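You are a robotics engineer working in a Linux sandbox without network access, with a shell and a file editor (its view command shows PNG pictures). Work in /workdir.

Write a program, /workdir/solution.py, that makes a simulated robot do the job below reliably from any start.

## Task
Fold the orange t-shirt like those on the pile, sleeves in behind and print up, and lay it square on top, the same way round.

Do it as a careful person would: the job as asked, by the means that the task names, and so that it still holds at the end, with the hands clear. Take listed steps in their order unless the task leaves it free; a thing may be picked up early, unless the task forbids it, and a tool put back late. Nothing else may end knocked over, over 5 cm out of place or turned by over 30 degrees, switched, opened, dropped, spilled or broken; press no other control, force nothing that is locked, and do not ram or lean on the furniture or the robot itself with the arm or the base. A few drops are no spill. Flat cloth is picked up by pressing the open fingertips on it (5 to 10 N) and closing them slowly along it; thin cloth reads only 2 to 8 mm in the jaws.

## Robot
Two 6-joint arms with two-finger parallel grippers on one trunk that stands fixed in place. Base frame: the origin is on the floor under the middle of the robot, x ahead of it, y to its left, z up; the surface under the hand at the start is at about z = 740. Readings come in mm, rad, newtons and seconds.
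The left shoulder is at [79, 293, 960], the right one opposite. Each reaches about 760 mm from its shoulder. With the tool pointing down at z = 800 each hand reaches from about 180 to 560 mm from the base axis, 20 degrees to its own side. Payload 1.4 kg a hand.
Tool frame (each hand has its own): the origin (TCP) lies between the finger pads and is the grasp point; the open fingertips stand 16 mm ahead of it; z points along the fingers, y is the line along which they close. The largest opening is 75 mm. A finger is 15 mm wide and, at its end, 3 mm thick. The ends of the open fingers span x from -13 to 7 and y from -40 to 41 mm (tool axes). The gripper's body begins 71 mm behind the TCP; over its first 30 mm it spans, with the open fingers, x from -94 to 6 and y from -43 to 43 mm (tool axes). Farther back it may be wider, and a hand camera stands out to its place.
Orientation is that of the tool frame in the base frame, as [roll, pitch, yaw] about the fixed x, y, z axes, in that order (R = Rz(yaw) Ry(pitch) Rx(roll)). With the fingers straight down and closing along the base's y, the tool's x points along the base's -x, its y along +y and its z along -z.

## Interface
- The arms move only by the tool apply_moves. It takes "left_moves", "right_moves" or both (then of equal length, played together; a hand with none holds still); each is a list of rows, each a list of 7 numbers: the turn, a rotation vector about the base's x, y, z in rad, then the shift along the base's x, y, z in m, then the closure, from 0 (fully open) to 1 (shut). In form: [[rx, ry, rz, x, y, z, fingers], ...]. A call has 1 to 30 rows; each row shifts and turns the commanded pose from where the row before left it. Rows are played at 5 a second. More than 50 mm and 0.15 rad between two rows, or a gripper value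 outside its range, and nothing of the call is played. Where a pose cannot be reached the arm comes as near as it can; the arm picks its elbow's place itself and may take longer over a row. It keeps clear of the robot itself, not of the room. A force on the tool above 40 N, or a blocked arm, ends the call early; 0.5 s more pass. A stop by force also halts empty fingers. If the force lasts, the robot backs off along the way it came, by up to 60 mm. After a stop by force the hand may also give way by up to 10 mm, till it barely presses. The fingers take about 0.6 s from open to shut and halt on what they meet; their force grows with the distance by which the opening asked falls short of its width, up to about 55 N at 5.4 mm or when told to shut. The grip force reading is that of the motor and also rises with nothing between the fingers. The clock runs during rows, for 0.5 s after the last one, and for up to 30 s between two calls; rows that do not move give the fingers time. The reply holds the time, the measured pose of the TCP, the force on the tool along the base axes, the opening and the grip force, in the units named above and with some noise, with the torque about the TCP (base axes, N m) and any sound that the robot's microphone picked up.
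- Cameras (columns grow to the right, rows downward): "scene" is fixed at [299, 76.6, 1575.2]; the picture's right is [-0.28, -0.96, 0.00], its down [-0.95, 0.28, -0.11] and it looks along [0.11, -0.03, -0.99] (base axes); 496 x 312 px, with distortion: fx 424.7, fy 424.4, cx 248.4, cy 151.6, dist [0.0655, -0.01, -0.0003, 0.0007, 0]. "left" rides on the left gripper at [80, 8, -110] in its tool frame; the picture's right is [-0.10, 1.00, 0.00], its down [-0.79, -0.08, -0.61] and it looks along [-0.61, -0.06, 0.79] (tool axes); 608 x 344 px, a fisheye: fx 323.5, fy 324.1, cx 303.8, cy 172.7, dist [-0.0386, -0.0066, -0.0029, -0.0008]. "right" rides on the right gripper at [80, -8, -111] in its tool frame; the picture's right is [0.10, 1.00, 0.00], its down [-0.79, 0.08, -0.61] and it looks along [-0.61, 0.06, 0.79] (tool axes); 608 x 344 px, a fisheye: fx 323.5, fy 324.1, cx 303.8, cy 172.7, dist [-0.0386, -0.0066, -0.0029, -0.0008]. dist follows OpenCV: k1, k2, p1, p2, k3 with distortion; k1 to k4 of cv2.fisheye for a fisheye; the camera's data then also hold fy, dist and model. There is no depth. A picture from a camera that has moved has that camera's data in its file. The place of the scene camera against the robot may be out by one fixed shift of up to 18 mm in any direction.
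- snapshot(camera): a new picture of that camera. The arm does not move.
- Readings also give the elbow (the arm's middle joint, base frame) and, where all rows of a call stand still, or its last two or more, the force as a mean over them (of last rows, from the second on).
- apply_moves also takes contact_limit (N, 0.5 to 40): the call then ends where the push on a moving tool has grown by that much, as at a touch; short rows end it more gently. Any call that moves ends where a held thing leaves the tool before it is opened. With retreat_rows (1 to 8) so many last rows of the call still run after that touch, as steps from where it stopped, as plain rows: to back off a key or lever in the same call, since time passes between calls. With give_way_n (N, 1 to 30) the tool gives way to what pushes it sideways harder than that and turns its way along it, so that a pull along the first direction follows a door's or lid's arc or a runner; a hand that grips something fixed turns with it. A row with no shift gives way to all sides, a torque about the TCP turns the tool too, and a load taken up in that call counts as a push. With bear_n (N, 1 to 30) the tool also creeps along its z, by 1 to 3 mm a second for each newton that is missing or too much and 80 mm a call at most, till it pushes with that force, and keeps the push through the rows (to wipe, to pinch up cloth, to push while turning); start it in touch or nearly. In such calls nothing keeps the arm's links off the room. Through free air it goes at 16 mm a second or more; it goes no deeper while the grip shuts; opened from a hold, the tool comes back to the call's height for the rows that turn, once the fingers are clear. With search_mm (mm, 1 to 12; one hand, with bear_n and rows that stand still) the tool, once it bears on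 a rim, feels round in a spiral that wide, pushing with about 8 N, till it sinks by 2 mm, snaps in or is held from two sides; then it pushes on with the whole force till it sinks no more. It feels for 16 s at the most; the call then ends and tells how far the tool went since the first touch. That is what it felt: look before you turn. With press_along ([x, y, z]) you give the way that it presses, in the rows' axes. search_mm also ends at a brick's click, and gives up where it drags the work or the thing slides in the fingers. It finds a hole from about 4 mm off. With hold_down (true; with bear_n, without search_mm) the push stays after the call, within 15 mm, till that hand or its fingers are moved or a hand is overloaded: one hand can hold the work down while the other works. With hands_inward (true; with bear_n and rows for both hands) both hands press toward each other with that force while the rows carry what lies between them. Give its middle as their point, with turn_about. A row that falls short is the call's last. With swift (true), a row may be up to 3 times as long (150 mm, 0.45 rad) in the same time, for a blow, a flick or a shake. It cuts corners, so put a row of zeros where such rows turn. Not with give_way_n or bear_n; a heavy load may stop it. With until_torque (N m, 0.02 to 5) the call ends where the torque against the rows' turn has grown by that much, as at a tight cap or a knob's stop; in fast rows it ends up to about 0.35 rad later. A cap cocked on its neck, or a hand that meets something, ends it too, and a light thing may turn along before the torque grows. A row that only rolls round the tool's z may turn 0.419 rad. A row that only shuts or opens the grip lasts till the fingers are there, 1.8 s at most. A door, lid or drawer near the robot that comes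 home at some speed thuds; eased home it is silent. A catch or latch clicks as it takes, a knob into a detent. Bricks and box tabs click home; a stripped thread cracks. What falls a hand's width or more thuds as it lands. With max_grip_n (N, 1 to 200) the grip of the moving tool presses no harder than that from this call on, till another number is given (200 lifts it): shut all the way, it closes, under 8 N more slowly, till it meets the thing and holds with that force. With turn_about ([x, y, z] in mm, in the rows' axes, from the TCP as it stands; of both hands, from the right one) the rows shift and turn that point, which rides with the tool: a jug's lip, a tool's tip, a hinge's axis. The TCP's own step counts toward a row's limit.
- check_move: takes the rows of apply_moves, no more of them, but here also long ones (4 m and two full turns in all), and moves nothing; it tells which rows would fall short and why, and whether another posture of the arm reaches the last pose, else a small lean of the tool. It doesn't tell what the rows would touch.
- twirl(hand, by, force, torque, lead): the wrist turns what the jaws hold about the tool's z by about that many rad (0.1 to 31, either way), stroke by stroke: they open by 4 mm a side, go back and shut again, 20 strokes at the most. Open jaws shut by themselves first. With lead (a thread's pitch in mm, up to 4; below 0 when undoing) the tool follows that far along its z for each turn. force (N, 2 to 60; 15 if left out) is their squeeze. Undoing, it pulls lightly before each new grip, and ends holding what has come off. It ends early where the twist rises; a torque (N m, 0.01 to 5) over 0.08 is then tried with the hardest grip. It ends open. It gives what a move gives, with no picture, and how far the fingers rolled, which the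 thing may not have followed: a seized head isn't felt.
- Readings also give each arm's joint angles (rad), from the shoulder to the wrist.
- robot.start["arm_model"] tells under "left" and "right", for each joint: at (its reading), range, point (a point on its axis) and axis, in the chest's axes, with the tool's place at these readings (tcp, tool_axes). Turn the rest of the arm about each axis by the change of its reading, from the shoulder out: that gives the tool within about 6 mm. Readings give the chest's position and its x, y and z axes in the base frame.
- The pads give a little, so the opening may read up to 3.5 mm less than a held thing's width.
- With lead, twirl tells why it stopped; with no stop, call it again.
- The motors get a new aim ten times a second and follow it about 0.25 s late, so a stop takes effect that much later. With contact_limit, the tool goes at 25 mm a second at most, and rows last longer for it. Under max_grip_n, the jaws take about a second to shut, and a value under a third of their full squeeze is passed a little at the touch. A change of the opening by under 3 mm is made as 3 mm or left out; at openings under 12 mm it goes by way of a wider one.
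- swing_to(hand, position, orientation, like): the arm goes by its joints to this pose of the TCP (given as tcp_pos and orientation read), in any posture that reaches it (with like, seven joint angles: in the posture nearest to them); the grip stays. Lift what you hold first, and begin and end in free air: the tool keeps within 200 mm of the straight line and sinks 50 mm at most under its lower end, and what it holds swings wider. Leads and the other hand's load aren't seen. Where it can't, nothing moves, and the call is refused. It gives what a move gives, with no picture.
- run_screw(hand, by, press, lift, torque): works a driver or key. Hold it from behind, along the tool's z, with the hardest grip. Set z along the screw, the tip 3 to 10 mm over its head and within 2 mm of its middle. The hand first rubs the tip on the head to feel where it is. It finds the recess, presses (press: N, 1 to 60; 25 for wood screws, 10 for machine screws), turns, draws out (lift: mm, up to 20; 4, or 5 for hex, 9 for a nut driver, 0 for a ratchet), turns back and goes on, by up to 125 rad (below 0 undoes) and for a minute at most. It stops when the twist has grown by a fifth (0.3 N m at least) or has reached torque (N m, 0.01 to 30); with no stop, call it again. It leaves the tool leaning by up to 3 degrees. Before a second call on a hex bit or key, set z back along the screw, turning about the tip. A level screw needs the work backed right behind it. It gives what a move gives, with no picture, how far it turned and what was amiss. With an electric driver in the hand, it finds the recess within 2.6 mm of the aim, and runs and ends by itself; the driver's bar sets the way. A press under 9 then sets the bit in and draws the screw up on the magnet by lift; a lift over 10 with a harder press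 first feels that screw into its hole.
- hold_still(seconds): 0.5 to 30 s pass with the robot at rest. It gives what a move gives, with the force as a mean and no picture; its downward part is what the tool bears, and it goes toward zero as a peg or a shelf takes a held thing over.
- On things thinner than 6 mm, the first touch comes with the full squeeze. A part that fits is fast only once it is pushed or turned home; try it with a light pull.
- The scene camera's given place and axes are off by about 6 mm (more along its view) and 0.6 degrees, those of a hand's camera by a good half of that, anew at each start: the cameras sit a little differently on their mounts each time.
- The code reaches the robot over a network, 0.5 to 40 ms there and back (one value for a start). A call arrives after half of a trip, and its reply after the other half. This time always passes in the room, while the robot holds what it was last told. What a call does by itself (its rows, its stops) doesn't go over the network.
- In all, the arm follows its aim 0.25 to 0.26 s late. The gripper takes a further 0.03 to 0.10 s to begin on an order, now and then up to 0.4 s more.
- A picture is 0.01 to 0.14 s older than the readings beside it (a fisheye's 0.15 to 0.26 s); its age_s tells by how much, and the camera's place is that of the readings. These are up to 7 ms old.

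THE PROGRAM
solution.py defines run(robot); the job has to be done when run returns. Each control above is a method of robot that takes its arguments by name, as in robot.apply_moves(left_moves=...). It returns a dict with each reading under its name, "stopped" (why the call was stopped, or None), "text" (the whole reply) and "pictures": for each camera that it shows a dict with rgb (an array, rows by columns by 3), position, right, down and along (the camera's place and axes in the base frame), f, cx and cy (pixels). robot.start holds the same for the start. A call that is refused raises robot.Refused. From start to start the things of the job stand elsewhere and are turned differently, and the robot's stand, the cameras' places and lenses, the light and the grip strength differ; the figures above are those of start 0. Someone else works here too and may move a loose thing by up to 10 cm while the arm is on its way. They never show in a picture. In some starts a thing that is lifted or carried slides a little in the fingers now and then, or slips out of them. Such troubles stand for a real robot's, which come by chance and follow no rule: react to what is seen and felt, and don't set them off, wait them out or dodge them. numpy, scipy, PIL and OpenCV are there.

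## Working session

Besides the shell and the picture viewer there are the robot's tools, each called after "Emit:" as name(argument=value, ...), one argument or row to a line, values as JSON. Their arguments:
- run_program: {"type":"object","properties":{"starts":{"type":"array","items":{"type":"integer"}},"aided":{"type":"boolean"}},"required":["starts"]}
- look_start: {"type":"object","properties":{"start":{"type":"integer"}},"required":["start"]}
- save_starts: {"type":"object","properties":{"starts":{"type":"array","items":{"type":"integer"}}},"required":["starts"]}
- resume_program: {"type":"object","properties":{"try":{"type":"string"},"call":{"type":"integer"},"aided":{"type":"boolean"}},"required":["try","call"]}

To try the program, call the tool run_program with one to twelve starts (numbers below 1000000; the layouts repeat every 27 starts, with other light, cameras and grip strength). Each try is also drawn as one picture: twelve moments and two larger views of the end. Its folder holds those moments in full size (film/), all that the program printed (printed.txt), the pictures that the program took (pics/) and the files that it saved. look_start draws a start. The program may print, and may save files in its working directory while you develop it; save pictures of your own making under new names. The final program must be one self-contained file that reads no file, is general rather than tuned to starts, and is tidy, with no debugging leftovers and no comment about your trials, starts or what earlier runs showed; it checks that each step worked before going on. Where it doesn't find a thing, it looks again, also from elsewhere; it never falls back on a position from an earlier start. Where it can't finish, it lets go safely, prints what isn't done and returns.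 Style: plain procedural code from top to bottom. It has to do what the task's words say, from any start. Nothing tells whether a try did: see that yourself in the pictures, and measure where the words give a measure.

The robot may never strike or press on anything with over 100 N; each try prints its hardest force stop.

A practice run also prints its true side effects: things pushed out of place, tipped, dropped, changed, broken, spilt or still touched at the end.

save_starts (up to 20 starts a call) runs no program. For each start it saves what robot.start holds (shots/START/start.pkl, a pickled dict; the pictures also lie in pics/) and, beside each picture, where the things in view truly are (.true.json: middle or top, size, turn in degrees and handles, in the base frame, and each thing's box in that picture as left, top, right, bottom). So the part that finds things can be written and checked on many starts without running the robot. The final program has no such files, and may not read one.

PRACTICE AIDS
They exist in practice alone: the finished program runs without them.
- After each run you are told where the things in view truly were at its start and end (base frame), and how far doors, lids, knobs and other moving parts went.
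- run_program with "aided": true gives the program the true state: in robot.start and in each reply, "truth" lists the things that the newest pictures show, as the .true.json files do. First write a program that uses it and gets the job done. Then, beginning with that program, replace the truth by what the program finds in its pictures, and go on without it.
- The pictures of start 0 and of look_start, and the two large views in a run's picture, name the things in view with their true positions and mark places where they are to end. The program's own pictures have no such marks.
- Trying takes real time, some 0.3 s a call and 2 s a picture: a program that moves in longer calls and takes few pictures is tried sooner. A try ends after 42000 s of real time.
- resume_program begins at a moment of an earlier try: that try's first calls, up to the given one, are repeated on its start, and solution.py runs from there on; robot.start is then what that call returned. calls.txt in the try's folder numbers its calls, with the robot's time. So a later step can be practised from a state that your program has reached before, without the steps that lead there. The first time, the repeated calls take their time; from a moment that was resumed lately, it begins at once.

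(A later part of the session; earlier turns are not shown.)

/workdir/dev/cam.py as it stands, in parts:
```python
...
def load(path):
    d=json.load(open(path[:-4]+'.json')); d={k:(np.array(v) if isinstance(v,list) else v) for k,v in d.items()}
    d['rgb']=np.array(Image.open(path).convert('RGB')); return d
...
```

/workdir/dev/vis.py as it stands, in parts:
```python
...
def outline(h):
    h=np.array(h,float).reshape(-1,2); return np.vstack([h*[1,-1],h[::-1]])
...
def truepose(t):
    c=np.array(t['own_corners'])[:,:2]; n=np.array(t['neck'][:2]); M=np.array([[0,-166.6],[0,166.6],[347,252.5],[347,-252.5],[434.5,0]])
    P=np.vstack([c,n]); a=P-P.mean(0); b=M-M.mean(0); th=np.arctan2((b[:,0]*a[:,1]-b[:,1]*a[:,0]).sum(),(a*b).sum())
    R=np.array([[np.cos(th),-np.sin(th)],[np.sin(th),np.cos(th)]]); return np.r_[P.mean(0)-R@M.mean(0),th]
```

View /workdir/tmp/m.png

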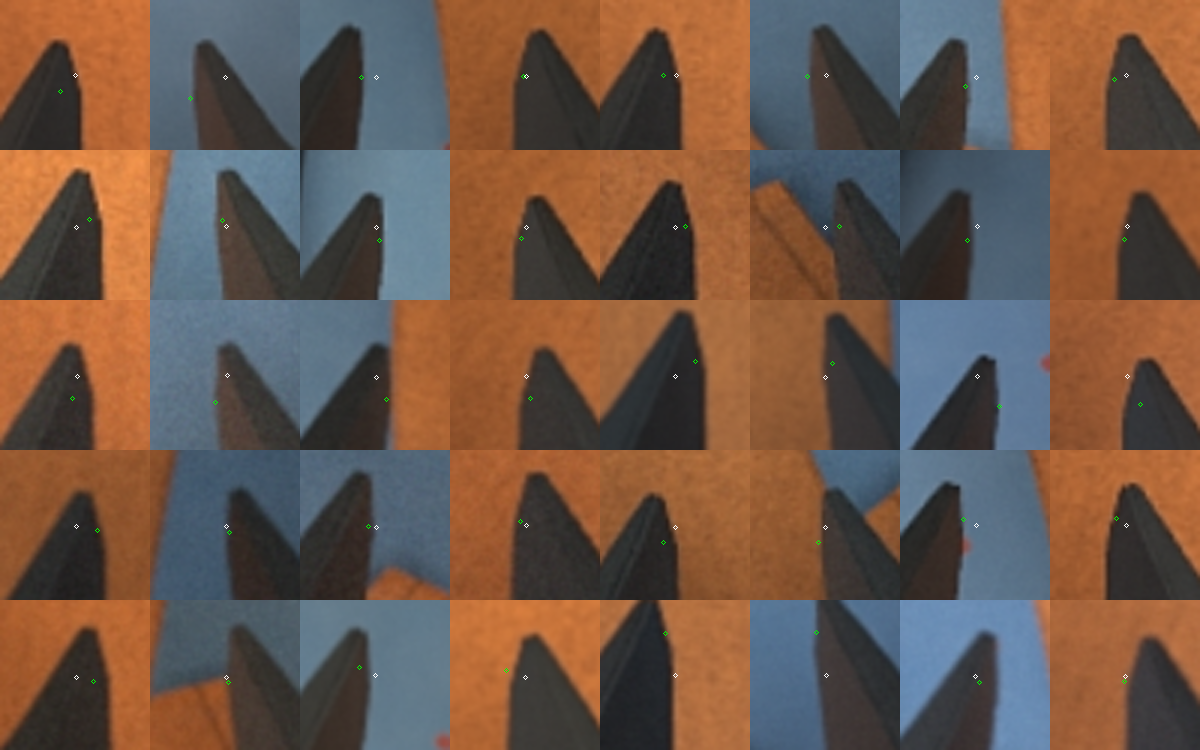

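```bash
cd /workdir/dev; cat > core.py <<'EOF'
import cv2
import numpy as np
from scipy import ndimage
from scipy.optimize import least_squares
from scipy.spatial.transform import Rotation

SIDE = {'left': 1, 'right': -1}
HAND = {1: 'left', -1: 'right'}
UP = np.array([0., 0., 1.])
TIP = np.array([-3., 0., 16.])      # middle of the fingertips in the tool frame
TABLE = 740.
CLOTH = TABLE + 3

# One half of the open shirt's outline, as (along from the hem, across from the middle).
HALF_SHIRT = np.array([(0, 167), (257, 167), (247, 205), (341, 257), (397, 167), (439, 72), (453, 55), (439, 22)], float)
SHIRT = np.vstack([HALF_SHIRT * [1, -1], HALF_SHIRT[::-1]])

# Expected size of the errors: camera shift and turn, then for an arm its six joint offsets and its shift.
SPREAD = {'scene': np.array([12, 12, 15, .6, .6, .6]),
          'left': np.array([2.5, 2.5, 2.5, .4, .4, .4, .6, .6, .6, 3, 2, 3, 20, 6, 6])}
SPREAD['right'] = SPREAD['left']

state = {}


class Trouble(Exception):
    """A step cannot be finished."""


# ---------------------------------------------------------------- geometry

def turn(axis, degrees):
    return cv2.Rodrigues(np.radians(degrees) * np.asarray(axis, float))[0]


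def heading(degrees):
    return np.array([np.cos(np.radians(degrees)), np.sin(np.radians(degrees)), 0.])


def bearing(vector):
    return np.degrees(np.arctan2(vector[1], vector[0]))


def lean(axes, tilt, toward):
    """Tilt a tool so that its fingers point toward the given bearing."""
    return turn(heading(toward - 90), tilt) @ axes


def tool(yaw=0., tilt=0., toward=0.):
    """Tool axes with the fingers down and the camera on the side opposite to yaw."""
    return lean(turn(UP, yaw) @ np.diag([-1., 1., -1.]), tilt, toward)


def place(frame, along, across, z=TABLE):
    """The point with these coordinates in a frame (x, y, yaw) on the table."""
    return np.array([frame[0], frame[1], z]) + along * heading(frame[2]) + across * heading(frame[2] + 90)


def within(frame, points):
    """The (along, across) coordinates of points in a frame."""
    return (np.asarray(points)[..., :2] - frame[:2]) @ turn(UP, frame[2])[:2, :2]


# ---------------------------------------------------------------- the arms

def joints(hand, tip, axes):
    """A point on each joint's axis, and the axes, for a tool pose as the motors read it."""
    wrist = tip - axes @ (TIP + [44, 0, 166.3])
    base = np.array([60., 300. * SIDE[hand], 960.])
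    out = heading(bearing(wrist - base))
    across = np.cross(UP, out)
    link = axes[:, 2] - across * (axes[:, 2] @ across)
    link /= np.linalg.norm(link)
    shoulder, forearm_end = base + 20 * out, wrist - 74 * link
    span = np.linalg.norm(forearm_end - shoulder)
    line = (forearm_end - shoulder) / span
    part = (264 ** 2 - 252.2 ** 2 + span ** 2) / (2 * span)
    elbow = shoulder + part * line + np.sqrt(max(264 ** 2 - part ** 2, 0)) * np.cross(line, across)
    return (np.array([base, shoulder, elbow, forearm_end, wrist, wrist]),
            np.array([UP, across, across, across, np.cross(link, across), axes[:, 2]]))


def arm_error(posture, error):
    """The turn and shift that take what the motors read to where it truly is."""
    rotation, shift = np.eye(3), error[12:15]
    for point, axis, offset in zip(*posture, error[6:12]):
        step = turn(axis, offset)
        rotation, shift = rotation @ step, shift + rotation @ (point - step @ point)
    return rotation, shift


def read_pose(hand):
    axes = Rotation.from_euler('xyz', state['reading'][hand + '_orientation']).as_matrix()
    return np.array(state['reading'][hand + '_tcp_pos']) + axes @ TIP, axes


def pose(hand):
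    """Where the fingertips truly are."""
    tip, axes = read_pose(hand)
    rotation, shift = arm_error(joints(hand, tip, axes), state['error'][hand])
    return rotation @ tip + shift, rotation @ axes


def as_read(hand, tip, axes):
    """What the motors must read for the fingertips to be truly at this pose."""
    read = tip, axes
    for _ in range(2):
        rotation, shift = arm_error(joints(hand, *read), state['error'][hand])
        read = rotation.T @ (tip - shift), rotation.T @ axes
    return read


def in_reach(hand, tip, axes):
    points, _ = joints(hand, *as_read(hand, tip, axes))
    wrist_bend = (points[3] - points[2]) @ (points[4] - points[3]) / (252.2 * 74)
    return np.linalg.norm(points[3] - points[1]) < 494 and wrist_bend > -.14


def reaching(hand, tip, axes, toward=None):
    """The pose with the tool leaned just far enough for the arm to reach it."""
    if toward is None:
        toward = bearing(tip - [60, 300 * SIDE[hand], 0])
    tilt = next((t for t in range(0, 66) if in_reach(hand, tip, lean(axes, t, toward))), 45)
    return tip, lean(axes, tilt, toward)


def move(ways, step=40., rows=1, **options):
    """Take each hand through its list of (tip, axes, opening); None keeps a value."""
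    at = {hand: (*pose(hand), state['opening'][hand]) for hand in ways}
    paths = {hand: [(*read_pose(hand), None)] for hand in ways}
    for goals in zip(*ways.values()):
        ends = {hand: tuple(old if new is None else new for old, new in zip(at[hand], goal))
                for hand, goal in zip(ways, goals)}
        turns = {hand: Rotation.from_matrix(ends[hand][1] @ at[hand][1].T).as_rotvec() for hand in ways}
        count = int(np.ceil(max([rows] + [np.linalg.norm(ends[hand][0] - at[hand][0]) / step for hand in ways]
                                + [np.linalg.norm(t) / .125 for t in turns.values()])))
        for hand, (tip, axes, opening) in at.items():
            for k in np.arange(1, count + 1) / count:
                read = as_read(hand, tip + k * (ends[hand][0] - tip), cv2.Rodrigues(k * turns[hand])[0] @ axes)
                paths[hand].append((*read, opening + k * (ends[hand][2] - opening)))
        at = ends
    moves = {hand: [np.r_[Rotation.from_matrix(b[1] @ a[1].T).as_rotvec(),
                          (b[0] - b[1] @ TIP - a[0] + a[1] @ TIP) / 1000, np.clip(1 - b[2] / 75, 0, 1)].tolist()
                    for a, b in zip(path, path[1:])] for hand, path in paths.items()}
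    for first in range(0, max(map(len, moves.values())), 30):
        part = {hand: rows_of[first:first + 30] for hand, rows_of in moves.items()}
        state['reading'] = state['robot'].apply_moves(**{hand + '_moves': r for hand, r in part.items()}, **options)
        trace(at, part)  #DEV
        for hand, rows_of in part.items():
            state['opening'][hand] = 75 * (1 - rows_of[-1][6])
        if state['reading']['stopped']:
            return False
    return True


def go(goals, **options):
    return move({hand: [goal] for hand, goal in goals.items()}, **options)


def rest():
    state['reading'] = state['robot'].hold_still(seconds=.5)
    state['n'] += 1  #DEV


def park(hands=tuple(SIDE)):
    """Lift the hands and take them to their own sides, out of the scene camera's view."""
    ways = {}
    for hand in hands:
        tip, axes = pose(hand)
        above = np.array([max(tip[0], 280), tip[1], max(tip[2], 870)])
        ways[hand] = [(*reaching(hand, above, axes), None),
                      (np.array([280., 440. * SIDE[hand], 930.]), tool(20 * SIDE[hand]), 75)]
    move(ways, step=44)


# ---------------------------------------------------------------- seeing

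def colours(rgb):
    """The smoothed picture and its masks of orange cloth and of blue table."""
    image = cv2.GaussianBlur(rgb.astype(np.float32), (0, 0), .7) + 4
    red, green, blue = image.transpose(2, 0, 1)
    return image, (red > 1.3 * green) & (red > 1.6 * blue) & (red > 45), (blue > 1.2 * red) & (blue > 30)


def cloth_edges(rgb):
    """Pixels where cloth meets table, to a fraction of a pixel, and the directions out of the cloth."""
    image, cloth, table = colours(rgb)
    cloth = cv2.morphologyEx(cloth.astype(np.uint8), cv2.MORPH_OPEN, np.ones((3, 3), np.uint8))
    contours = cv2.findContours(cloth, cv2.RETR_EXTERNAL, cv2.CHAIN_APPROX_NONE)[0]
    pixels = np.vstack([c[::3, 0] for c in contours if len(c) > 40] + [np.zeros((0, 2), int)])
    slope = np.gradient(cv2.GaussianBlur(cloth.astype(np.float32), (0, 0), 2))
    outward = -np.stack(slope[::-1], -1)[pixels[:, 1], pixels[:, 0]]
    outward /= np.linalg.norm(outward, axis=1, keepdims=True) + 1e-9
    steps = np.arange(-4, 5.1, .5)
    probes = (pixels[:, None] + steps[:, None] * outward[:, None]).transpose(2, 0, 1)[::-1]
    on_cloth, on_table, redness = (ndimage.map_coordinates(layer.astype(np.float32), probes, order=1)
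                                   for layer in (cloth, table, image[..., 0] - image[..., 2]))
    clean = (on_cloth[:, :3].min(1) > .5) & (on_table[:, -3:].min(1) > .5)
    inside, outside = redness[:, :3].mean(1, keepdims=True), redness[:, -3:].mean(1, keepdims=True)
    depth = np.clip((redness - outside) / np.maximum(inside - outside, 1), 0, 1).sum(1, keepdims=True)
    return (pixels + (steps[0] - .25 + depth / 2) * outward)[clean], outward[clean]


def rays(picture, pixels):
    """The directions of pixels in the camera's own axes."""
    if not len(pixels):
        return np.zeros((0, 3))
    matrix = np.array([[picture['f'], 0, picture['cx']], [0, picture['fy'], picture['cy']], [0, 0, 1.]])
    undistort = cv2.fisheye.undistortPoints if picture['model'] == 'fisheye' else cv2.undistortPoints
    flat = undistort(np.asarray(pixels, float).reshape(-1, 1, 2), matrix, np.array(picture['dist'], float))
    return np.c_[flat[:, 0], np.ones(len(flat))]


def look(camera):
    """Take a picture and note its cloth edges and the arm's posture."""
    reply = state['robot'].snapshot(camera=camera)
    state['n'] += 1; state['truth'] = reply.get('truth')  #DEV
    view = dict(reply['pictures'][camera], camera=camera)
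    view['axes'] = np.array([view['right'], view['down'], view['along']]).T
    pixels, outward = cloth_edges(view['rgb'])
    view['edge'], view['beyond'] = rays(view, pixels), rays(view, pixels + outward)
    if camera in SIDE:
        view['posture'] = joints(camera, *read_pose(camera))
    return view


def camera_pose(view, errors=None):
    error = (errors or state['error'])[view['camera']]
    position, axes = view['position'] + view['axes'] @ error[:3], view['axes'] @ turn(error[3:6], 1)
    if view['camera'] in SIDE:
        rotation, shift = arm_error(view['posture'], error)
        position, axes = rotation @ position + shift, rotation @ axes
    return position, axes


def on_level(camera, directions, z):
    """Where a camera's rays meet the level plane at height z."""
    position, axes = camera
    directions = directions @ axes.T
    return position[:2] + directions[:, :2] * (z - position[2]) / np.minimum(directions[:, 2:], -.05)


def edge_points(view, frame, z=CLOTH):
    """A view's cloth edges and their outward normals in a frame, and how far each point can be trusted."""
    camera = camera_pose(view)
    points, beyond = on_level(camera, view['edge'], z), on_level(camera, view['beyond'], z)
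    along = np.cross(view['edge'], [0, 0, 1.]) * 0 + np.c_[-(view['beyond'] - view['edge'])[:, 1], (view['beyond'] - view['edge'])[:, 0], np.zeros(len(points))]
    tangent = within(frame, on_level(camera, view['edge'] + along, z)) - within(frame, points)
    normals = np.c_[-tangent[:, 1], tangent[:, 0]] / (np.linalg.norm(tangent, axis=1, keepdims=True) + 1e-9)
    distance = np.hypot(np.linalg.norm(points - camera[0][:2], axis=1), camera[0][2] - z)
    trust = np.full(len(points), .7) if view['camera'] == 'scene' else (distance < 520) * 250 / np.maximum(distance, 200)
    return within(frame, points), normals, trust


def top_view(view, corner, shape, cell, z=CLOTH):
    """The picture redrawn as seen from straight above: rows along x, columns along y, black where unseen."""
    position, axes = camera_pose(view)
    grid = np.stack([*(np.indices(shape) * cell + np.reshape(corner, (2, 1, 1))), np.full(shape, z)], -1)
    local = ((grid - position) @ axes).reshape(-1, 1, 3)
    ahead = local[..., 2] > .45 * np.linalg.norm(local, axis=2)
    matrix = np.array([[view['f'], 0, view['cx']], [0, view['fy'], view['cy']], [0, 0, 1.]])
    project = cv2.fisheye.projectPoints if view['model'] == 'fisheye' else cv2.projectPoints
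    pixels = project(local, np.zeros(3), np.zeros(3), matrix, np.array(view['dist'], float))[0]
    pixels = np.where(ahead[..., None], pixels, -9).reshape(*shape, 2).astype(np.float32)
    return cv2.remap(view['rgb'], pixels, None, cv2.INTER_LINEAR)


def match_outline(views, outline, yaws, z=CLOTH):
    """The frame in which an outline covers most cloth and least table, and the share of it seen as cloth."""
    corner, shape, cell = np.array([-200., -1000.]), (260, 340), 5.
    votes = np.zeros(shape, np.float32)
    for view in views:
        _, cloth, table = colours(top_view(view, corner, shape, cell, z))
        votes += cloth.astype(np.float32) - table
    votes = np.sign(votes)
    middle = (outline.min(0) + outline.max(0)) / 2
    radius = int(np.linalg.norm(outline - middle, axis=1).max() / cell) + 7
    best = (-np.inf,)
    for yaw in yaws:
        mask = np.zeros((2 * radius + 1,) * 2, np.uint8)
        cv2.fillPoly(mask, [np.round((outline - middle) @ turn(UP, -yaw)[:2, :2] / cell + radius).astype(np.int32)[:, ::-1]], 1)
        rim = cv2.dilate(mask, np.ones((11, 11), np.uint8)) - mask
        _, score, _, (column, row) = cv2.minMaxLoc(cv2.matchTemplate(votes, mask.astype(np.float32) - rim, cv2.TM_CCORR))
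        if score > best[0]:
            seen = votes[row:row + len(mask), column:column + len(mask)][mask > 0].mean()
            best = (score, np.r_[corner + (np.array([row, column]) + radius) * cell, yaw], seen)
    return np.r_[place(best[1], *-middle)[:2], best[1][2]], best[2]


def nearest_sides(points, normals, outline):
    """For each edge point the nearest side of an outline that faces its way: distance, a point on it, its normal."""
    sides = np.roll(outline, -1, 0) - outline
    facing = np.c_[sides[:, 1], -sides[:, 0]] / np.linalg.norm(sides, axis=1, keepdims=True)
    offsets = points[:, None] - outline
    share = np.clip((offsets * sides).sum(2) / (sides * sides).sum(1), 0, 1)
    gaps = np.linalg.norm(offsets - share[..., None] * sides, axis=2) + 1000 * (normals @ facing.T < .8)
    nearest = gaps.argmin(1)
    return gaps.min(1), outline[nearest], facing[nearest]


def fit_outline(views, outline, frame, calibrate=(), gates=(25, 10), z=CLOTH):
    """Refine an outline's frame, and the errors of the named cameras, on the edges seen. Gives the share that fits."""
    cuts = np.cumsum([3] + [len(SPREAD[name]) for name in calibrate])
    for gate in gates:
        pairs = []
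        for view in views:
            points, normals, trust = edge_points(view, frame, z)
            gaps, anchors, facing = nearest_sides(points, normals, outline)
            near = (gaps < gate) & (trust > 0)
            pairs.append((view, view['edge'][near], anchors[near], facing[near], trust[near]))

        def misfit(x):
            errors = dict(state['error'], **dict(zip(calibrate, np.split(x, cuts)[1:])))
            terms = [((within(x[:3], on_level(camera_pose(view, errors), edge, z)) - anchors) * facing).sum(1) * trust
                     for view, edge, anchors, facing, trust in pairs]
            return np.concatenate(terms + [3 * errors[name] / SPREAD[name] for name in calibrate] + [.01 * (x[:3] - frame)])

        fit = least_squares(misfit, np.concatenate([frame] + [state['error'][name] for name in calibrate]),
                            loss='soft_l1', f_scale=gate / 6, max_nfev=8)
        frame = fit.x[:3]
        state['error'].update(zip(calibrate, np.split(fit.x, cuts)[1:]))
    return frame, np.median(abs(fit.fun)), len(fit.fun)


def survey():
    """Find the open shirt and, from its outline in several views, the errors of the arms and cameras."""
    views = [look(hand) for hand in SIDE]
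    park()
    views.append(look('scene'))
    frame, seen = match_outline(views[-1:], SHIRT, range(-180, 180, 4))
    frame = fit_outline(views[-1:], SHIRT, frame, ['scene'])[0]
    log('coarse', frame, seen)  #DEV
    for stations in ([(60, 170, 900, 15), (60, 170, 900, 15)], [(230, 140, 890, -80)] * 2, [(300, 240, 815, 0)] * 2, [(50, 150, 815, 75)] * 2):
        goals = {}
        for hand, (along, across, z, yaw) in zip(SIDE, stations):
            tip = place(frame, along, SIDE[hand] * (across + 40), z)
            tip[0] = max(tip[0], 290)
            yaw = np.clip(SIDE[hand] * yaw + frame[2] - bearing(tip - [60, 300 * SIDE[hand], 0]), -100, 100) + bearing(tip - [60, 300 * SIDE[hand], 0])
            goals[hand] = (*reaching(hand, tip, tool(yaw)), 75)
        go(goals, step=44)
        rest()
        views += [look(hand) for hand in SIDE]
    frame, misfit, count = fit_outline(views, SHIRT, frame, list(SPREAD), (60, 30, 15, 8))
    log('survey', frame, misfit, count, state['error'])  #DEV
    state['views'] = views  #DEV
    return frame


def begin(robot):
    state.update(robot=robot, reading=robot.start, error={name: np.zeros(len(spread)) for name, spread in SPREAD.items()},
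                 opening={hand: robot.start[hand + '_opening'] for hand in SIDE})
    state.update(n=0, t0=time.time())  #DEV
EOF
python3 - <<'EOF'
import re
s=open('/workdir/dev/core.py').read()
s=s.replace("""    view['edge'], view['beyond'] = rays(view, pixels), rays(view, pixels + outward)
""","""    view['edge'], view['next'] = rays(view, pixels), rays(view, pixels + outward[:, ::-1] * [-1, 1])
""")
a=s.index("    points, beyond = on_level"); b=s.index("    normals = np.c_[-tangent")
s=s[:a]+"""    points = on_level(camera, view['edge'], z)
    tangent = within(frame, on_level(camera, view['next'], z)) - within(frame, points)
"""+s[b:]
open('/workdir/dev/core.py','w').write(s)
EOF
cat > devhead.py <<'EOF'
import time, pickle, os, sys
import numpy as np
np.set_printoptions(precision=1, suppress=True, linewidth=200)
CENTRES={0:(529,-1),1:(456,-15),2:(508,68),3:(475,-42),4:(440,63),5:(528,-52),6:(473,43),7:(524,19),8:(449,44),9:(486,3),10:(513,11),11:(453,130),12:(496,42),13:(438,-129)}
def log(*a):
    with open('log.txt','a') as f: print(*a,file=f)
def trace(at,part):
    r=state['reading']; state['n']+=1
    out=f" c{state['n']} {sys._getframe(2).f_code.co_name if sys._getframe(2).f_code.co_name!='go' else sys._getframe(3).f_code.co_name} t={r['clock']:.0f}/{time.time()-state['t0']:.0f}"
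    for h in part:
        p,R=pose(h); q,Q,w=at[h]
        out+=f" |{h[0]} {np.round(p).astype(int)} e={np.round(p-q).astype(int)} re={np.degrees(Rotation.from_matrix(R@Q.T).magnitude()):.0f} tilt={np.degrees(np.arccos(-R[2,2])):.0f} op={r[h+'_opening']}"
    log(out)
    for l in r['text'].split('\n'):
        if 'joints allow' not in l and 'so far' not in l and (':' not in l[:45] or 'reach' in l or 'stop' in l or 'sound' in l): log('   !!',l.replace('out of reach, approached as far as the arm can','OOR')[:200])
def truth(name='orange t-shirt'):
    t=[x for x in (state.get('truth') or []) if x['name']==name]
    return max(t,key=lambda x:x['centre'][2]) if t else None
def layout(robot):
    T=[x for x in robot.start['truth'] if x['name']=='orange t-shirt'][0]
    return [k for k,c in CENTRES.items() if np.hypot(*(np.array(c)-T['centre'][:2]))<3][0]
def plan_picture(name,views,corner=(130,-380),shape=(640,760),cell=1.,z=743):
    ims=[top_view(v,corner,shape,cell,z)[::-1,::-1] for v in views]
    cv2.imwrite(name+'.png',np.hstack(ims)[...,::-1])
def keep(name,**kw):
    pickle.dump(dict(error=state['error'],opening=state['opening'],n=state['n'],**kw),open(name+'.pkl','wb'))
    log('KEEP',name,'call',state['n'])
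EOF
cat > t_survey.py <<'EOF'
exec(open('devhead.py').read()); exec(open('core.py').read())
import json; from vis import truepose
log=print
for st in (0,1,3,4,5,6,8,9,11,13):
    D=pickle.load(open(f'../runs/007_start{st}/cal.pkl','rb')); s0=pickle.load(open(f'../shots/{st}/start.pkl','rb'))
    class Rb:
        start=s0
        def snapshot(s,camera): return {'pictures':{camera:s.pic}}
    rb=Rb(); begin(rb); views=[]
    for k in ['scene_park']+[h+'_'+i for h in SIDE for i in ('start','1','2','4','6')]:
        h=k.split('_')[0]; rb.pic=c=D[k]['pic']
        if h in SIDE:
            ax=lambda c:np.array([c['right'],c['down'],c['along']]).T
            R=Rotation.from_euler('xyz',s0[h+'_orientation']).as_matrix(); R=Rotation.from_matrix(ax(c)@(R.T@ax(s0['pictures'][h])).T)
            state['reading']={h+'_orientation':R.as_euler('xyz'),h+'_tcp_pos':c['position']-R.apply([80.4,7.9,-110.2] if h=='left' else [80.4,-7.8,-111.5])}
        views.append(look(h))
    t=time.time()
    frame, seen = match_outline(views[:1], SHIRT, range(-180, 180, 4)); f0=frame
    frame = fit_outline(views[:1], SHIRT, frame, ['scene'])[0]; t1=time.time()
    r = fit_outline(views, SHIRT, frame, list(SPREAD), (60, 30, 15, 8))
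    T=truepose(json.load(open(f'../shots/{st}/pics/000_scene.true.json'))['things'][0]); T[2]=np.degrees(T[2])
    print(st,f0-T,'%.2f'%seen,frame-T,r[0]-T,'%.2f'%r[1],r[2],'%.1f %.1f'%(t1-t,time.time()-t1)); print('   ',state['error'])
EOF
OMP_NUM_THREADS=1 python3 t_survey.py
```

```text
0 [ 0.9  1.2 -1.1] 0.85 [ 3.4 -6.3 -0.7] [-3.7 -1.4 -0.4] 0.38 1748 0.3 2.0
    {'scene': array([ -1.7,   4.4, -15.7,  -0.4,   0.1,  -0.3]), 'left': array([  2.5,  -3.8, -15.9,  -0.9,   0.1,   0. ,  -1. ,  -1.1,   2.1,   0.3,   1.6,  -0.1,  12.1,  -2.5,  -2.5]), 'right': array([ 3.3, -2.1, -3.3, -1. , -0.2, -0.3,  0.1, -0.3,  1. ,  0.1, -1.4,  2. ,  1.8,  1.3, -2.9])}
1 [14.4  3.5 -0.8] 0.71 [ -8.9 -13.    0.2] [-9.   0.1  0.1] 0.48 1800 0.3 1.8
    {'scene': array([ 2.1, -4.6, -9.2,  0.9, -1.4,  0.2]), 'left': array([ 2.9, -2.5, -7.7, -1. , -0.1, -0.3, -0.6, -0.9,  1.3,  1.1,  0.5, -0.4,  3.2,  0. , -4.3]), 'right': array([-0.3, -0.3, -7.9, -0.5,  0.5,  1.2,  0.9, -1.3,  1.4, -0.9, -1.1,  1.4, -3.3, -0.7, -8.1])}
3 [-4.5 -3.6 -0.2] 0.93 [-1.2 -1.5  0.6] [-7.   0.1  0. ] 0.41 1964 0.3 1.6
    {'scene': array([ -3. ,   1.7, -13.2,   0.2,   0.1,   0.5]), 'left': array([ -0.1,   0.7, -15. ,  -0.6,   0. ,   0. ,   0. ,  -0.2,   1.4,   2.7,  -0.3,  -1. ,  15.1,  -1.4,  -1.8]), 'right': array([-0.1, -6.6, -8.4, -1.1,  0.1,  0.1,  1.1, -0.4,  1.3, -0.4, -2. ,  1.7,  3. ,  0.9,  0.9])}
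4 [-4.4  5.2 -2.2] 0.86 [-1.7 -3.8 -0.3] [-6.3 -0.3 -0.3] 0.51 1941 0.2 1.7
    {'scene': array([ -2.3,   2.3, -24.1,  -0.3,  -0. ,  -0. ]), 'left': array([ 1.1, -4.1, -5.1, -1.1, -0.4, -0.4, -0.6, -0.3,  0.4, -0.6, -1.3,  1.9, -1.1,  2.7, -1.9]), 'right': array([ 0.1, -5.8,  0.4, -1. ,  0.4,  0.3,  0.2,  0.3,  1.3,  2.8,  1.3,  5.9, 15.3, -7.2,  1.3])}
5 [  7.3 -23.3   1.3] 0.91 [ 11.6 -12.9  -0.1] [ 3.7 -0.2  0.2] 0.30 1912 0.2 1.6
    {'scene': array([-10.5,   4. , -17.6,  -0.1,  -0.4,  -0.1]), 'left': array([  0.8,  -4.6, -12.3,  -0.9,  -0.1,  -0.1,  -0.3,  -1.2,   1.9,  -0.9,   0.6,   0.5,  12.1,  -1.9,  -3. ]), 'right': array([ 0.7, -2.9, -9.7, -0.5, -0.2, -0.9,  0. , -0.5,  1.8, -2.4,  1.2, -4. ,  6.2,  0.4,  0.7])}
6 [ 6.8 14.5 -0.4] 0.94 [ 3.5 15.8  0.1] [ 3.8 -2.6 -0.2] 0.49 1933 0.2 1.6
    {'scene': array([ 13.8,   5.3, -11.5,  -0.4,   0.1,   0.3]), 'left': array([ -1.1,   1.5, -12. ,  -0.7,  -0.2,  -0.1,   0.2,  -1.1,   1. ,   1.2,  -2. ,  -2.8,  15.2,  -0.3,  -5.5]), 'right': array([ -3.1,   1.5, -17.7,  -0. ,   0.1,   0.2,   0.2,  -2.2,   1.7,  -4.2,  -0.8,  -1.1,  -4.4,   3.2, -14.6])}
8 [-9.2 -9.1  1. ] 0.92 [ 1.1 -6.9  0.3] [-6.2  2.1  0.2] 0.54 1785 0.3 2.3
    {'scene': array([ -8.1,   3.4, -13.8,   0.3,  -0. ,   0. ]), 'left': array([ -1.1,  -4. , -16. ,  -1.1,   0. ,   0.1,  -0.4,  -0.5,   1.1,   6.3,   1.1,  -1.9,  28.3,   1.5, -11.6]), 'right': array([-0.4, -0.8, -0.3, -0.6,  0.3,  1.3,  1.2,  0. ,  0.7, -0.2,  0.1,  5.1,  2.9, -5.5,  2.4])}
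9 [-6.3  0.8 -0.5] 0.74 [-19.8  -5.4   0.1] [-19.8  -0.7   0. ] 0.37 1911 0.2 1.9
    {'scene': array([1.7, 1.8, 5.4, 1.2, 0.3, 0. ]), 'left': array([ -0.4,  -1.4,  -5.6,  -0.2,   0.3,   0.5,   0.1,  -1. ,   1.8,  -2.4,   0.2,   5.5, -19.9,  -8.3,  -1.1]), 'right': array([ 2.5, -3.1, -7.2, -1.2,  0.1, -0. , -0.2, -0.6,  2.7,  3.9,  0.9, -3.3, 14.1,  3.1, -5.7])}
11 [-8.5  3.   1.6] 0.92 [-1.7  9.  -0.1] [-7.2 -2.1 -0.2] 0.52 1925 0.2 2.3
    {'scene': array([ 10.9,  -1.1, -15.4,   0.2,   0.1,   0. ]), 'left': array([ -2.7,  -5.6, -15.7,  -2. ,   0. ,   0.1,  -0.8,  -0.2,   0.8,  -1.7,   0.8,  -0.5,  -3.4,  -0.4,  -1.1]), 'right': array([ 1.6, -6. , -2.8, -1.1,  0.5,  0. ,  0.9, -0.6,  3.1,  2.7, -1.1, -2. , 24.1,  1.7,  4.1])}
13 [  1.2 -15.5  -1.2] 0.93 [ 2.2 -2.2  0.6] [-6.8  1.9  0.6] 0.60 1999 0.3 2.0
    {'scene': array([ -3.9,   4.7, -11.4,   0. ,  -1.2,   0.1]), 'left': array([ 1.7,  2.3, -0.6, -0.8, -0.1, -0.2, -0.3, -0.5,  1.7,  2.5,  0.2,  0.4, 12.7,  1.5,  1.1]), 'right': array([ -2.6,  -2.2, -11.3,  -1.2,   0.1,   0.2,   0.8,  -0.6,   0.5,   2.7,   1.1,  -1.3,   9.8,  -2.7, -10.3])}
```

```bash
cd /workdir/dev; python3 - <<'EOF'
s=open('core.py').read()
a=s.index("def fit_outline"); b=s.index("def survey")
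s=s[:a]+'''def fit_outline(views, outline, frame, calibrate=(), gates=(30, 15, 8), z=CLOTH):
    """Refine an outline's frame, and the errors of the named cameras, on the edges seen.

    Also gives the share of the edge points near the outline that lie on it."""
    cuts = np.cumsum([3] + [len(SPREAD[name]) for name in calibrate])
    for gate in np.repeat(gates, 2):
        pairs, all_gaps = [], []
        for view in views:
            points, normals, trust = edge_points(view, frame, z)
            gaps, anchors, facing = nearest_sides(points, normals, outline)
            weight = trust * (gaps < gate) / np.hypot(1, 4 * gaps / gate)
            pairs.append((view, anchors, facing, weight))
            all_gaps.append(gaps[trust > 0])

        def misfit(x):
            errors = dict(state['error'], **dict(zip(calibrate, np.split(x, cuts)[1:])))
            terms = [weight * ((within(x[:3], on_level(camera_pose(view, errors), view['edge'], z)) - anchors) * facing).sum(1)
                     for view, anchors, facing, weight in pairs]
            return np.concatenate(terms + [5 * errors[name] / SPREAD[name] for name in calibrate] + [.02 * (x[:3] - frame)])

        x = least_squares(misfit, np.concatenate([frame] + [state['error'][name] for name in calibrate]), max_nfev=4).x
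        frame = x[:3]
        state['error'].update(zip(calibrate, np.split(x, cuts)[1:]))
    gaps = np.concatenate(all_gaps)
    return frame, (gaps < 6).sum() / max((gaps < 40).sum(), 40)


'''+s[b:]
s=s.replace("frame, misfit, count = fit_outline","frame, share = fit_outline").replace("log('survey', frame, misfit, count,","log('survey', frame, share,")
s=s.replace("np.array([2.5, 2.5, 2.5, .4, .4, .4, .6, .6, .6, 3, 2, 3, 20, 6, 6])","np.array([2, 2, 2, .5, .4, .4, .6, .5, .8, 3, 2, 3, 20, 6, 6])")
open('core.py','w').write(s)
s=open('t_survey.py').read().replace("r[1],r[2],","r[1],")
open('t_survey.py','w').write(s)
EOF
OMP_NUM_THREADS=1 python3 t_survey.py
```

```text
0 [ 0.9  1.2 -1.1] 0.85 [ 6.2 -5.8 -0.7] [ 0.6 -1.  -0.2] 0.97 0.3 3.0
    {'scene': array([ -2.1,   3.7, -14.5,  -0.1,   0. ,  -0.3]), 'left': array([ 2. , -1.6, -4.3,  0. ,  0.2, -0.1, -0.7,  0.1,  0.2,  0.9,  1.9,  0. ,  5.3, -2.4,  8.9]), 'right': array([ 1.1, -0.3, -1. , -0.5,  0.1, -0. ,  0.3,  0.1,  0.4,  0.5, -1.6,  2.1,  5.7,  1.5, -0.4])}
1 [14.4  3.5 -0.8] 0.71 [12.6  4.2 -0. ] [ 3.3  1.4 -0.1] 0.96 0.3 3.0
    {'scene': array([-5.4, -5.6, -8.7,  0.3, -0.3,  0.1]), 'left': array([ 1.7, -1.5, -2.6, -0.6,  0.1, -0.2, -0.5, -0. ,  0.5,  1.2,  0.6, -0.4, 12.1,  1.4,  3.2]), 'right': array([ 0.6, -1.3, -2.2, -0.4,  0.5,  0.4,  0.6, -0.1,  0.7, -1.2, -0.9,  2.2,  4.3, -0.9,  2.9])}
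3 [-4.5 -3.6 -0.2] 0.93 [-1.7 -1.7  0.6] [-5.3 -1.9 -0.2] 0.96 0.3 2.9
    {'scene': array([ -0.8,  -0.5, -13.2,   0.1,   0.1,   0.5]), 'left': array([-0.8,  0.2, -3.7, -0.1, -0.1,  0. , -0.3,  0.3,  0.2,  3.4,  0.2, -1.1, 11.3, -1.6,  7.8]), 'right': array([ 0.1, -2.6, -3.3, -0.3,  0.1,  0.2,  0.9,  0.2,  0.5,  0. , -2.5,  2. , -2. ,  1.6,  5.6])}
4 [-4.4  5.2 -2.2] 0.86 [ 2.  -3.7 -0.3] [-4.9  1.1 -0.1] 0.97 0.2 2.1
    {'scene': array([ -2.8,   3.2, -23.2,  -0.1,  -0.1,  -0.2]), 'left': array([ 0.4, -1.8, -2.5, -0.6, -0.4, -0.3, -0.4,  0. ,  0.2, -0.8, -1.1,  1.6, -2.2,  3.2,  2.5]), 'right': array([ 0.2, -1.4, -0.1, -0.4,  0.3,  0.3,  0.2,  0.2,  0.9,  3.3,  1.1,  5.6, 15.2, -4.1, -1.7])}
5 [  7.3 -23.3   1.3] 0.91 [ 13.6 -15.6  -0. ] [ 7.7 -1.7 -0. ] 0.97 0.3 3.1
    {'scene': array([ -9.2,   0.7, -15.7,  -0.1,  -0.3,   0. ]), 'left': array([ 0.6, -1.3, -2.8, -0.1,  0. , -0.1, -0.2, -0. , -0.1, -0.2,  1. ,  0.6,  6.1, -2.5,  5.5]), 'right': array([-1. , -2.2, -3.1,  0.1, -0.2, -0.1,  0.1,  0.1,  0.3, -1.3,  0.6, -4.3,  5.9,  0.1,  3.9])}
6 [ 6.8 14.5 -0.4] 0.94 [ 4.9 17.2  0.1] [ 5.  -0.2 -0.2] 0.96 0.3 2.5
    {'scene': array([  9.7,   4.2, -10.2,  -0.3,   0.2,   0.2]), 'left': array([-0.5, -0.2, -3.5, -0.3, -0.3, -0.3,  0.2, -0.2, -0.2,  1.9, -1.4, -3.1, 12.4, -0.5,  4.7]), 'right': array([ -2.2,  -1.5,  -3.6,   0.3,   0. ,   0.2,   0.2,  -0.3,   0.1,  -4. ,  -1.1,  -1. , -12.1,   3.5,   5.9])}
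8 [-9.2 -9.1  1. ] 0.92 [-1.2 -6.5  0.3] [-9.2  3.8  0.1] 0.98 0.2 2.2
    {'scene': array([ -7.2,   2.9, -15.2,   0.1,  -0.2,   0.1]), 'left': array([-0.3, -2.9, -4.8, -0.1, -0.1, -0.1, -0.5,  0.3,  0. ,  6.6,  1.9, -2.2, 19.4,  0.5,  0.5]), 'right': array([ 1.1,  0.3, -0.5, -0.4,  0.3,  0.2,  0.6,  0. ,  0.8, -0.4,  0.4,  5.7, -3. , -2.2,  3.3])}
9 [-6.3  0.8 -0.5] 0.74 [-4.2  2.   0.1] [-9.2  2.4  0.1] 0.98 0.2 2.1
    {'scene': array([ 1.8, -2.2,  4.7,  0.2,  0.2, -0. ]), 'left': array([  0.5,  -0.4,  -1.2,   0.2,   0.1,   0.1,  -0.3,  -0.2,   0.8,  -1.9,   0.8,   5.1, -12.3,  -5.1,   4.8]), 'right': array([ 0.6, -0.3, -0.8, -0.3,  0.4,  0.2,  0.1,  0.1,  1.4,  4.5,  0.5, -3. , 21.2,  5. ,  0. ])}
11 [-8.5  3.   1.6] 0.92 [-1.7  9.6 -0.1] [-6.8 -1.9 -0. ] 0.97 0.2 2.1
    {'scene': array([  8.5,  -2.6, -15.6,   0.1,   0.2,  -0.1]), 'left': array([ 0.1, -1.7, -5.7, -0.5, -0.4, -0.3, -0.9,  0.3,  0.1, -1.2,  1.6, -0.6, -7.1, -2.7,  6.8]), 'right': array([ 1.2,  0.5, -0.8, -0.4,  0.3,  0.1,  0.7,  0.1,  0.9,  4.3, -1.6, -2.5, 17.2,  4.6,  1.3])}
13 [  1.2 -15.5  -1.2] 0.93 [  4.  -14.7   0.4] [-6.1  0.3  0.4] 0.98 0.2 2.0
    {'scene': array([-11.2,   3.2, -10.5,  -0.1,  -0.5,   0.1]), 'left': array([ 0.8,  2.5,  0.4, -0.8, -0. , -0.1, -0.4, -0.2,  0.9,  3. ,  0.2,  0.2, 11.3,  1.1,  1. ]), 'right': array([-1.2, -2.3, -4.7, -0.7, -0.1,  0. ,  0.4,  0.1,  0.4,  2.2,  1.2, -1.3,  8.2, -3.7, -0.5])}
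```

```bash
cd /workdir/dev; cat > grasp.py <<'EOF'


# ---------------------------------------------------------------- taking hold of cloth

def edge_offset(view, point, outward, z=CLOTH):
    """How far beyond a point, along outward, the cloth's edge is seen; None where there is none."""
    points, normals, trust = edge_points(view, np.r_[point[:2], bearing(outward)], z)
    near = (abs(points[:, 0]) < 35) & (abs(points[:, 1]) < 30) & (normals[:, 0] > .7) & (trust > 0)
    if near.sum() < 4:
        return None
    points, normals = points[near], normals[near]
    return np.median(points[:, 0] + points[:, 1] * np.median(normals[:, 1] / normals[:, 0]))


def scoop(grasps, inset=22., opening=45., press=6, z=CLOTH):
    """Take cloth edges, given as hand: (point, outward, tool axes).

    The inner finger pins the cloth while the outer one slides in from the bare table and stands the edge up."""
    def above(height):
        return {hand: (point + outward * (opening / 2 - inset) + UP * height, axes, opening)
                for hand, (point, outward, axes) in grasps.items()}

    go({hand: (*reaching(hand, tip, axes), opening) for hand, (tip, axes, _) in above(85).items()}, step=44)
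    go(above(50))
    go(above(34))
    for hand, (point, outward, axes) in list(grasps.items()):
        offset = edge_offset(look(hand), point, outward, z)
        log('   offset', hand, offset)  #DEV
        grasps[hand] = (point + outward * (offset or 0), outward, axes)
    go(above(12))
    bear = dict(bear_n=press, press_along=[0, 0, -1], rows=6)
    go({hand: (None, None, None) for hand in grasps}, **bear)
    for hand in grasps: log('   at touch', hand, edge_offset(look(hand), pose(hand)[0], grasps[hand][1]))  #DEV
    go({hand: (pose(hand)[0] - outward * (opening / 2 - 1), None, 0) for hand, (_, outward, _) in grasps.items()}, **bear)
    for hand in grasps: look(hand); log('   held', hand, (grasps[hand][0] - pose(hand)[0]) @ grasps[hand][1])  #DEV
    return grasps
EOF
cat > e6.py <<'EOF'


def edge_at(u):
    return 167. if u<247 else 205+(u-247)*52/94
def fold1(frame,s,u,height=.75,bias=0.,tilt=0.,F=98.,over=0.):
    hand=HAND[s]; e=edge_at(u); p=place(frame,u,s*e); out=heading(frame[2]+90*s)
    R=tool(frame[2],15 if p[0]<290 else 0,frame[2]+180)
    R0=R; R=reaching(hand,p+UP*30,R,frame[2])[1]
    g=scoop({hand:(p,out,R)})
    tip=pose(hand)[0]; z0=tip[2]; a,b=within(frame,tip); r=s*b-F
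    go({hand:(tip+UP*24,None,0)})
    way=[]
    for t in np.arange(1,11)/10:
        q=place(frame,a+bias*np.sin(np.pi*t),s*(F+r*np.cos(np.pi*t)-over*t),z0+12+6*t+height*r*np.sin(np.pi*t))
        way.append((*reaching(hand,q,lean(R0,tilt*t,frame[2]+90*s),frame[2]),0))
    move({hand:way[:5]},step=30); look(hand); look('scene')
    move({hand:way[5:]},step=30); look(hand)
    go({hand:(pose(hand)[0]-out*8,None,35)},rows=3)
    go({hand:(*reaching(hand,pose(hand)[0]-out*20+UP*55,pose(hand)[1]),35)},rows=3)
    park([hand]); v=look('scene'); state['k']=state.get('k',0)+1; plan_picture('step%d'%state['k'],[v]); log(truth())
    return v
def overview(name,frame):
    q=place(frame,170,-40,960); go({'right':(*reaching('right',q,tool(frame[2])),75)},step=44); rest(); v=look('right')
    park(['right']); plan_picture(name,[v]); 
    return v
def run(robot):
    begin(robot); st=layout(robot); frame=survey(); keep('survey',frame=frame); park()
    V={1:([dict(u=45),dict(u=322)],[dict(u=100),dict(u=322)]),
       3:([dict(u=140),dict(u=322)],[dict(u=45,tilt=40),dict(u=300)]),
       4:([dict(u=200)],[dict(u=200,height=1.)]),
       6:([dict(u=270)],[dict(u=270,height=1.,bias=15)]),
       8:([dict(u=322,height=1.)],[dict(u=300,height=.5,bias=15)]),
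       9:([dict(u=100,tilt=40),dict(u=300)],[dict(u=70,over=10),dict(u=280)]),
       12:([dict(u=170),dict(u=322)],[dict(u=150,height=1.,tilt=40)]),
       13:([dict(u=70),dict(u=300,height=.5)],[dict(u=70),dict(u=300,height=1.)]),
       0:([dict(u=70,over=20),dict(u=322)],[dict(u=100,over=10),dict(u=322,bias=15)]),
       11:([dict(u=120,over=15,tilt=30),dict(u=300)],[dict(u=25,over=10),dict(u=300)])}[st]
    log(V)
    for s,steps in zip((-1,1),V):
        for kw in steps: log('FOLD',s,kw); fold1(frame,s,**kw)
        overview('side%d'%s,frame)
    keep('sides',frame=frame)
EOF
cat > mk.sh <<'EOF'
cd /workdir/dev; cat devhead.py "$@" > ../solution.py; python3 -m py_compile ../solution.py
EOF
sh mk.sh core.py grasp.py e6.py
```

```text
(no output)
```

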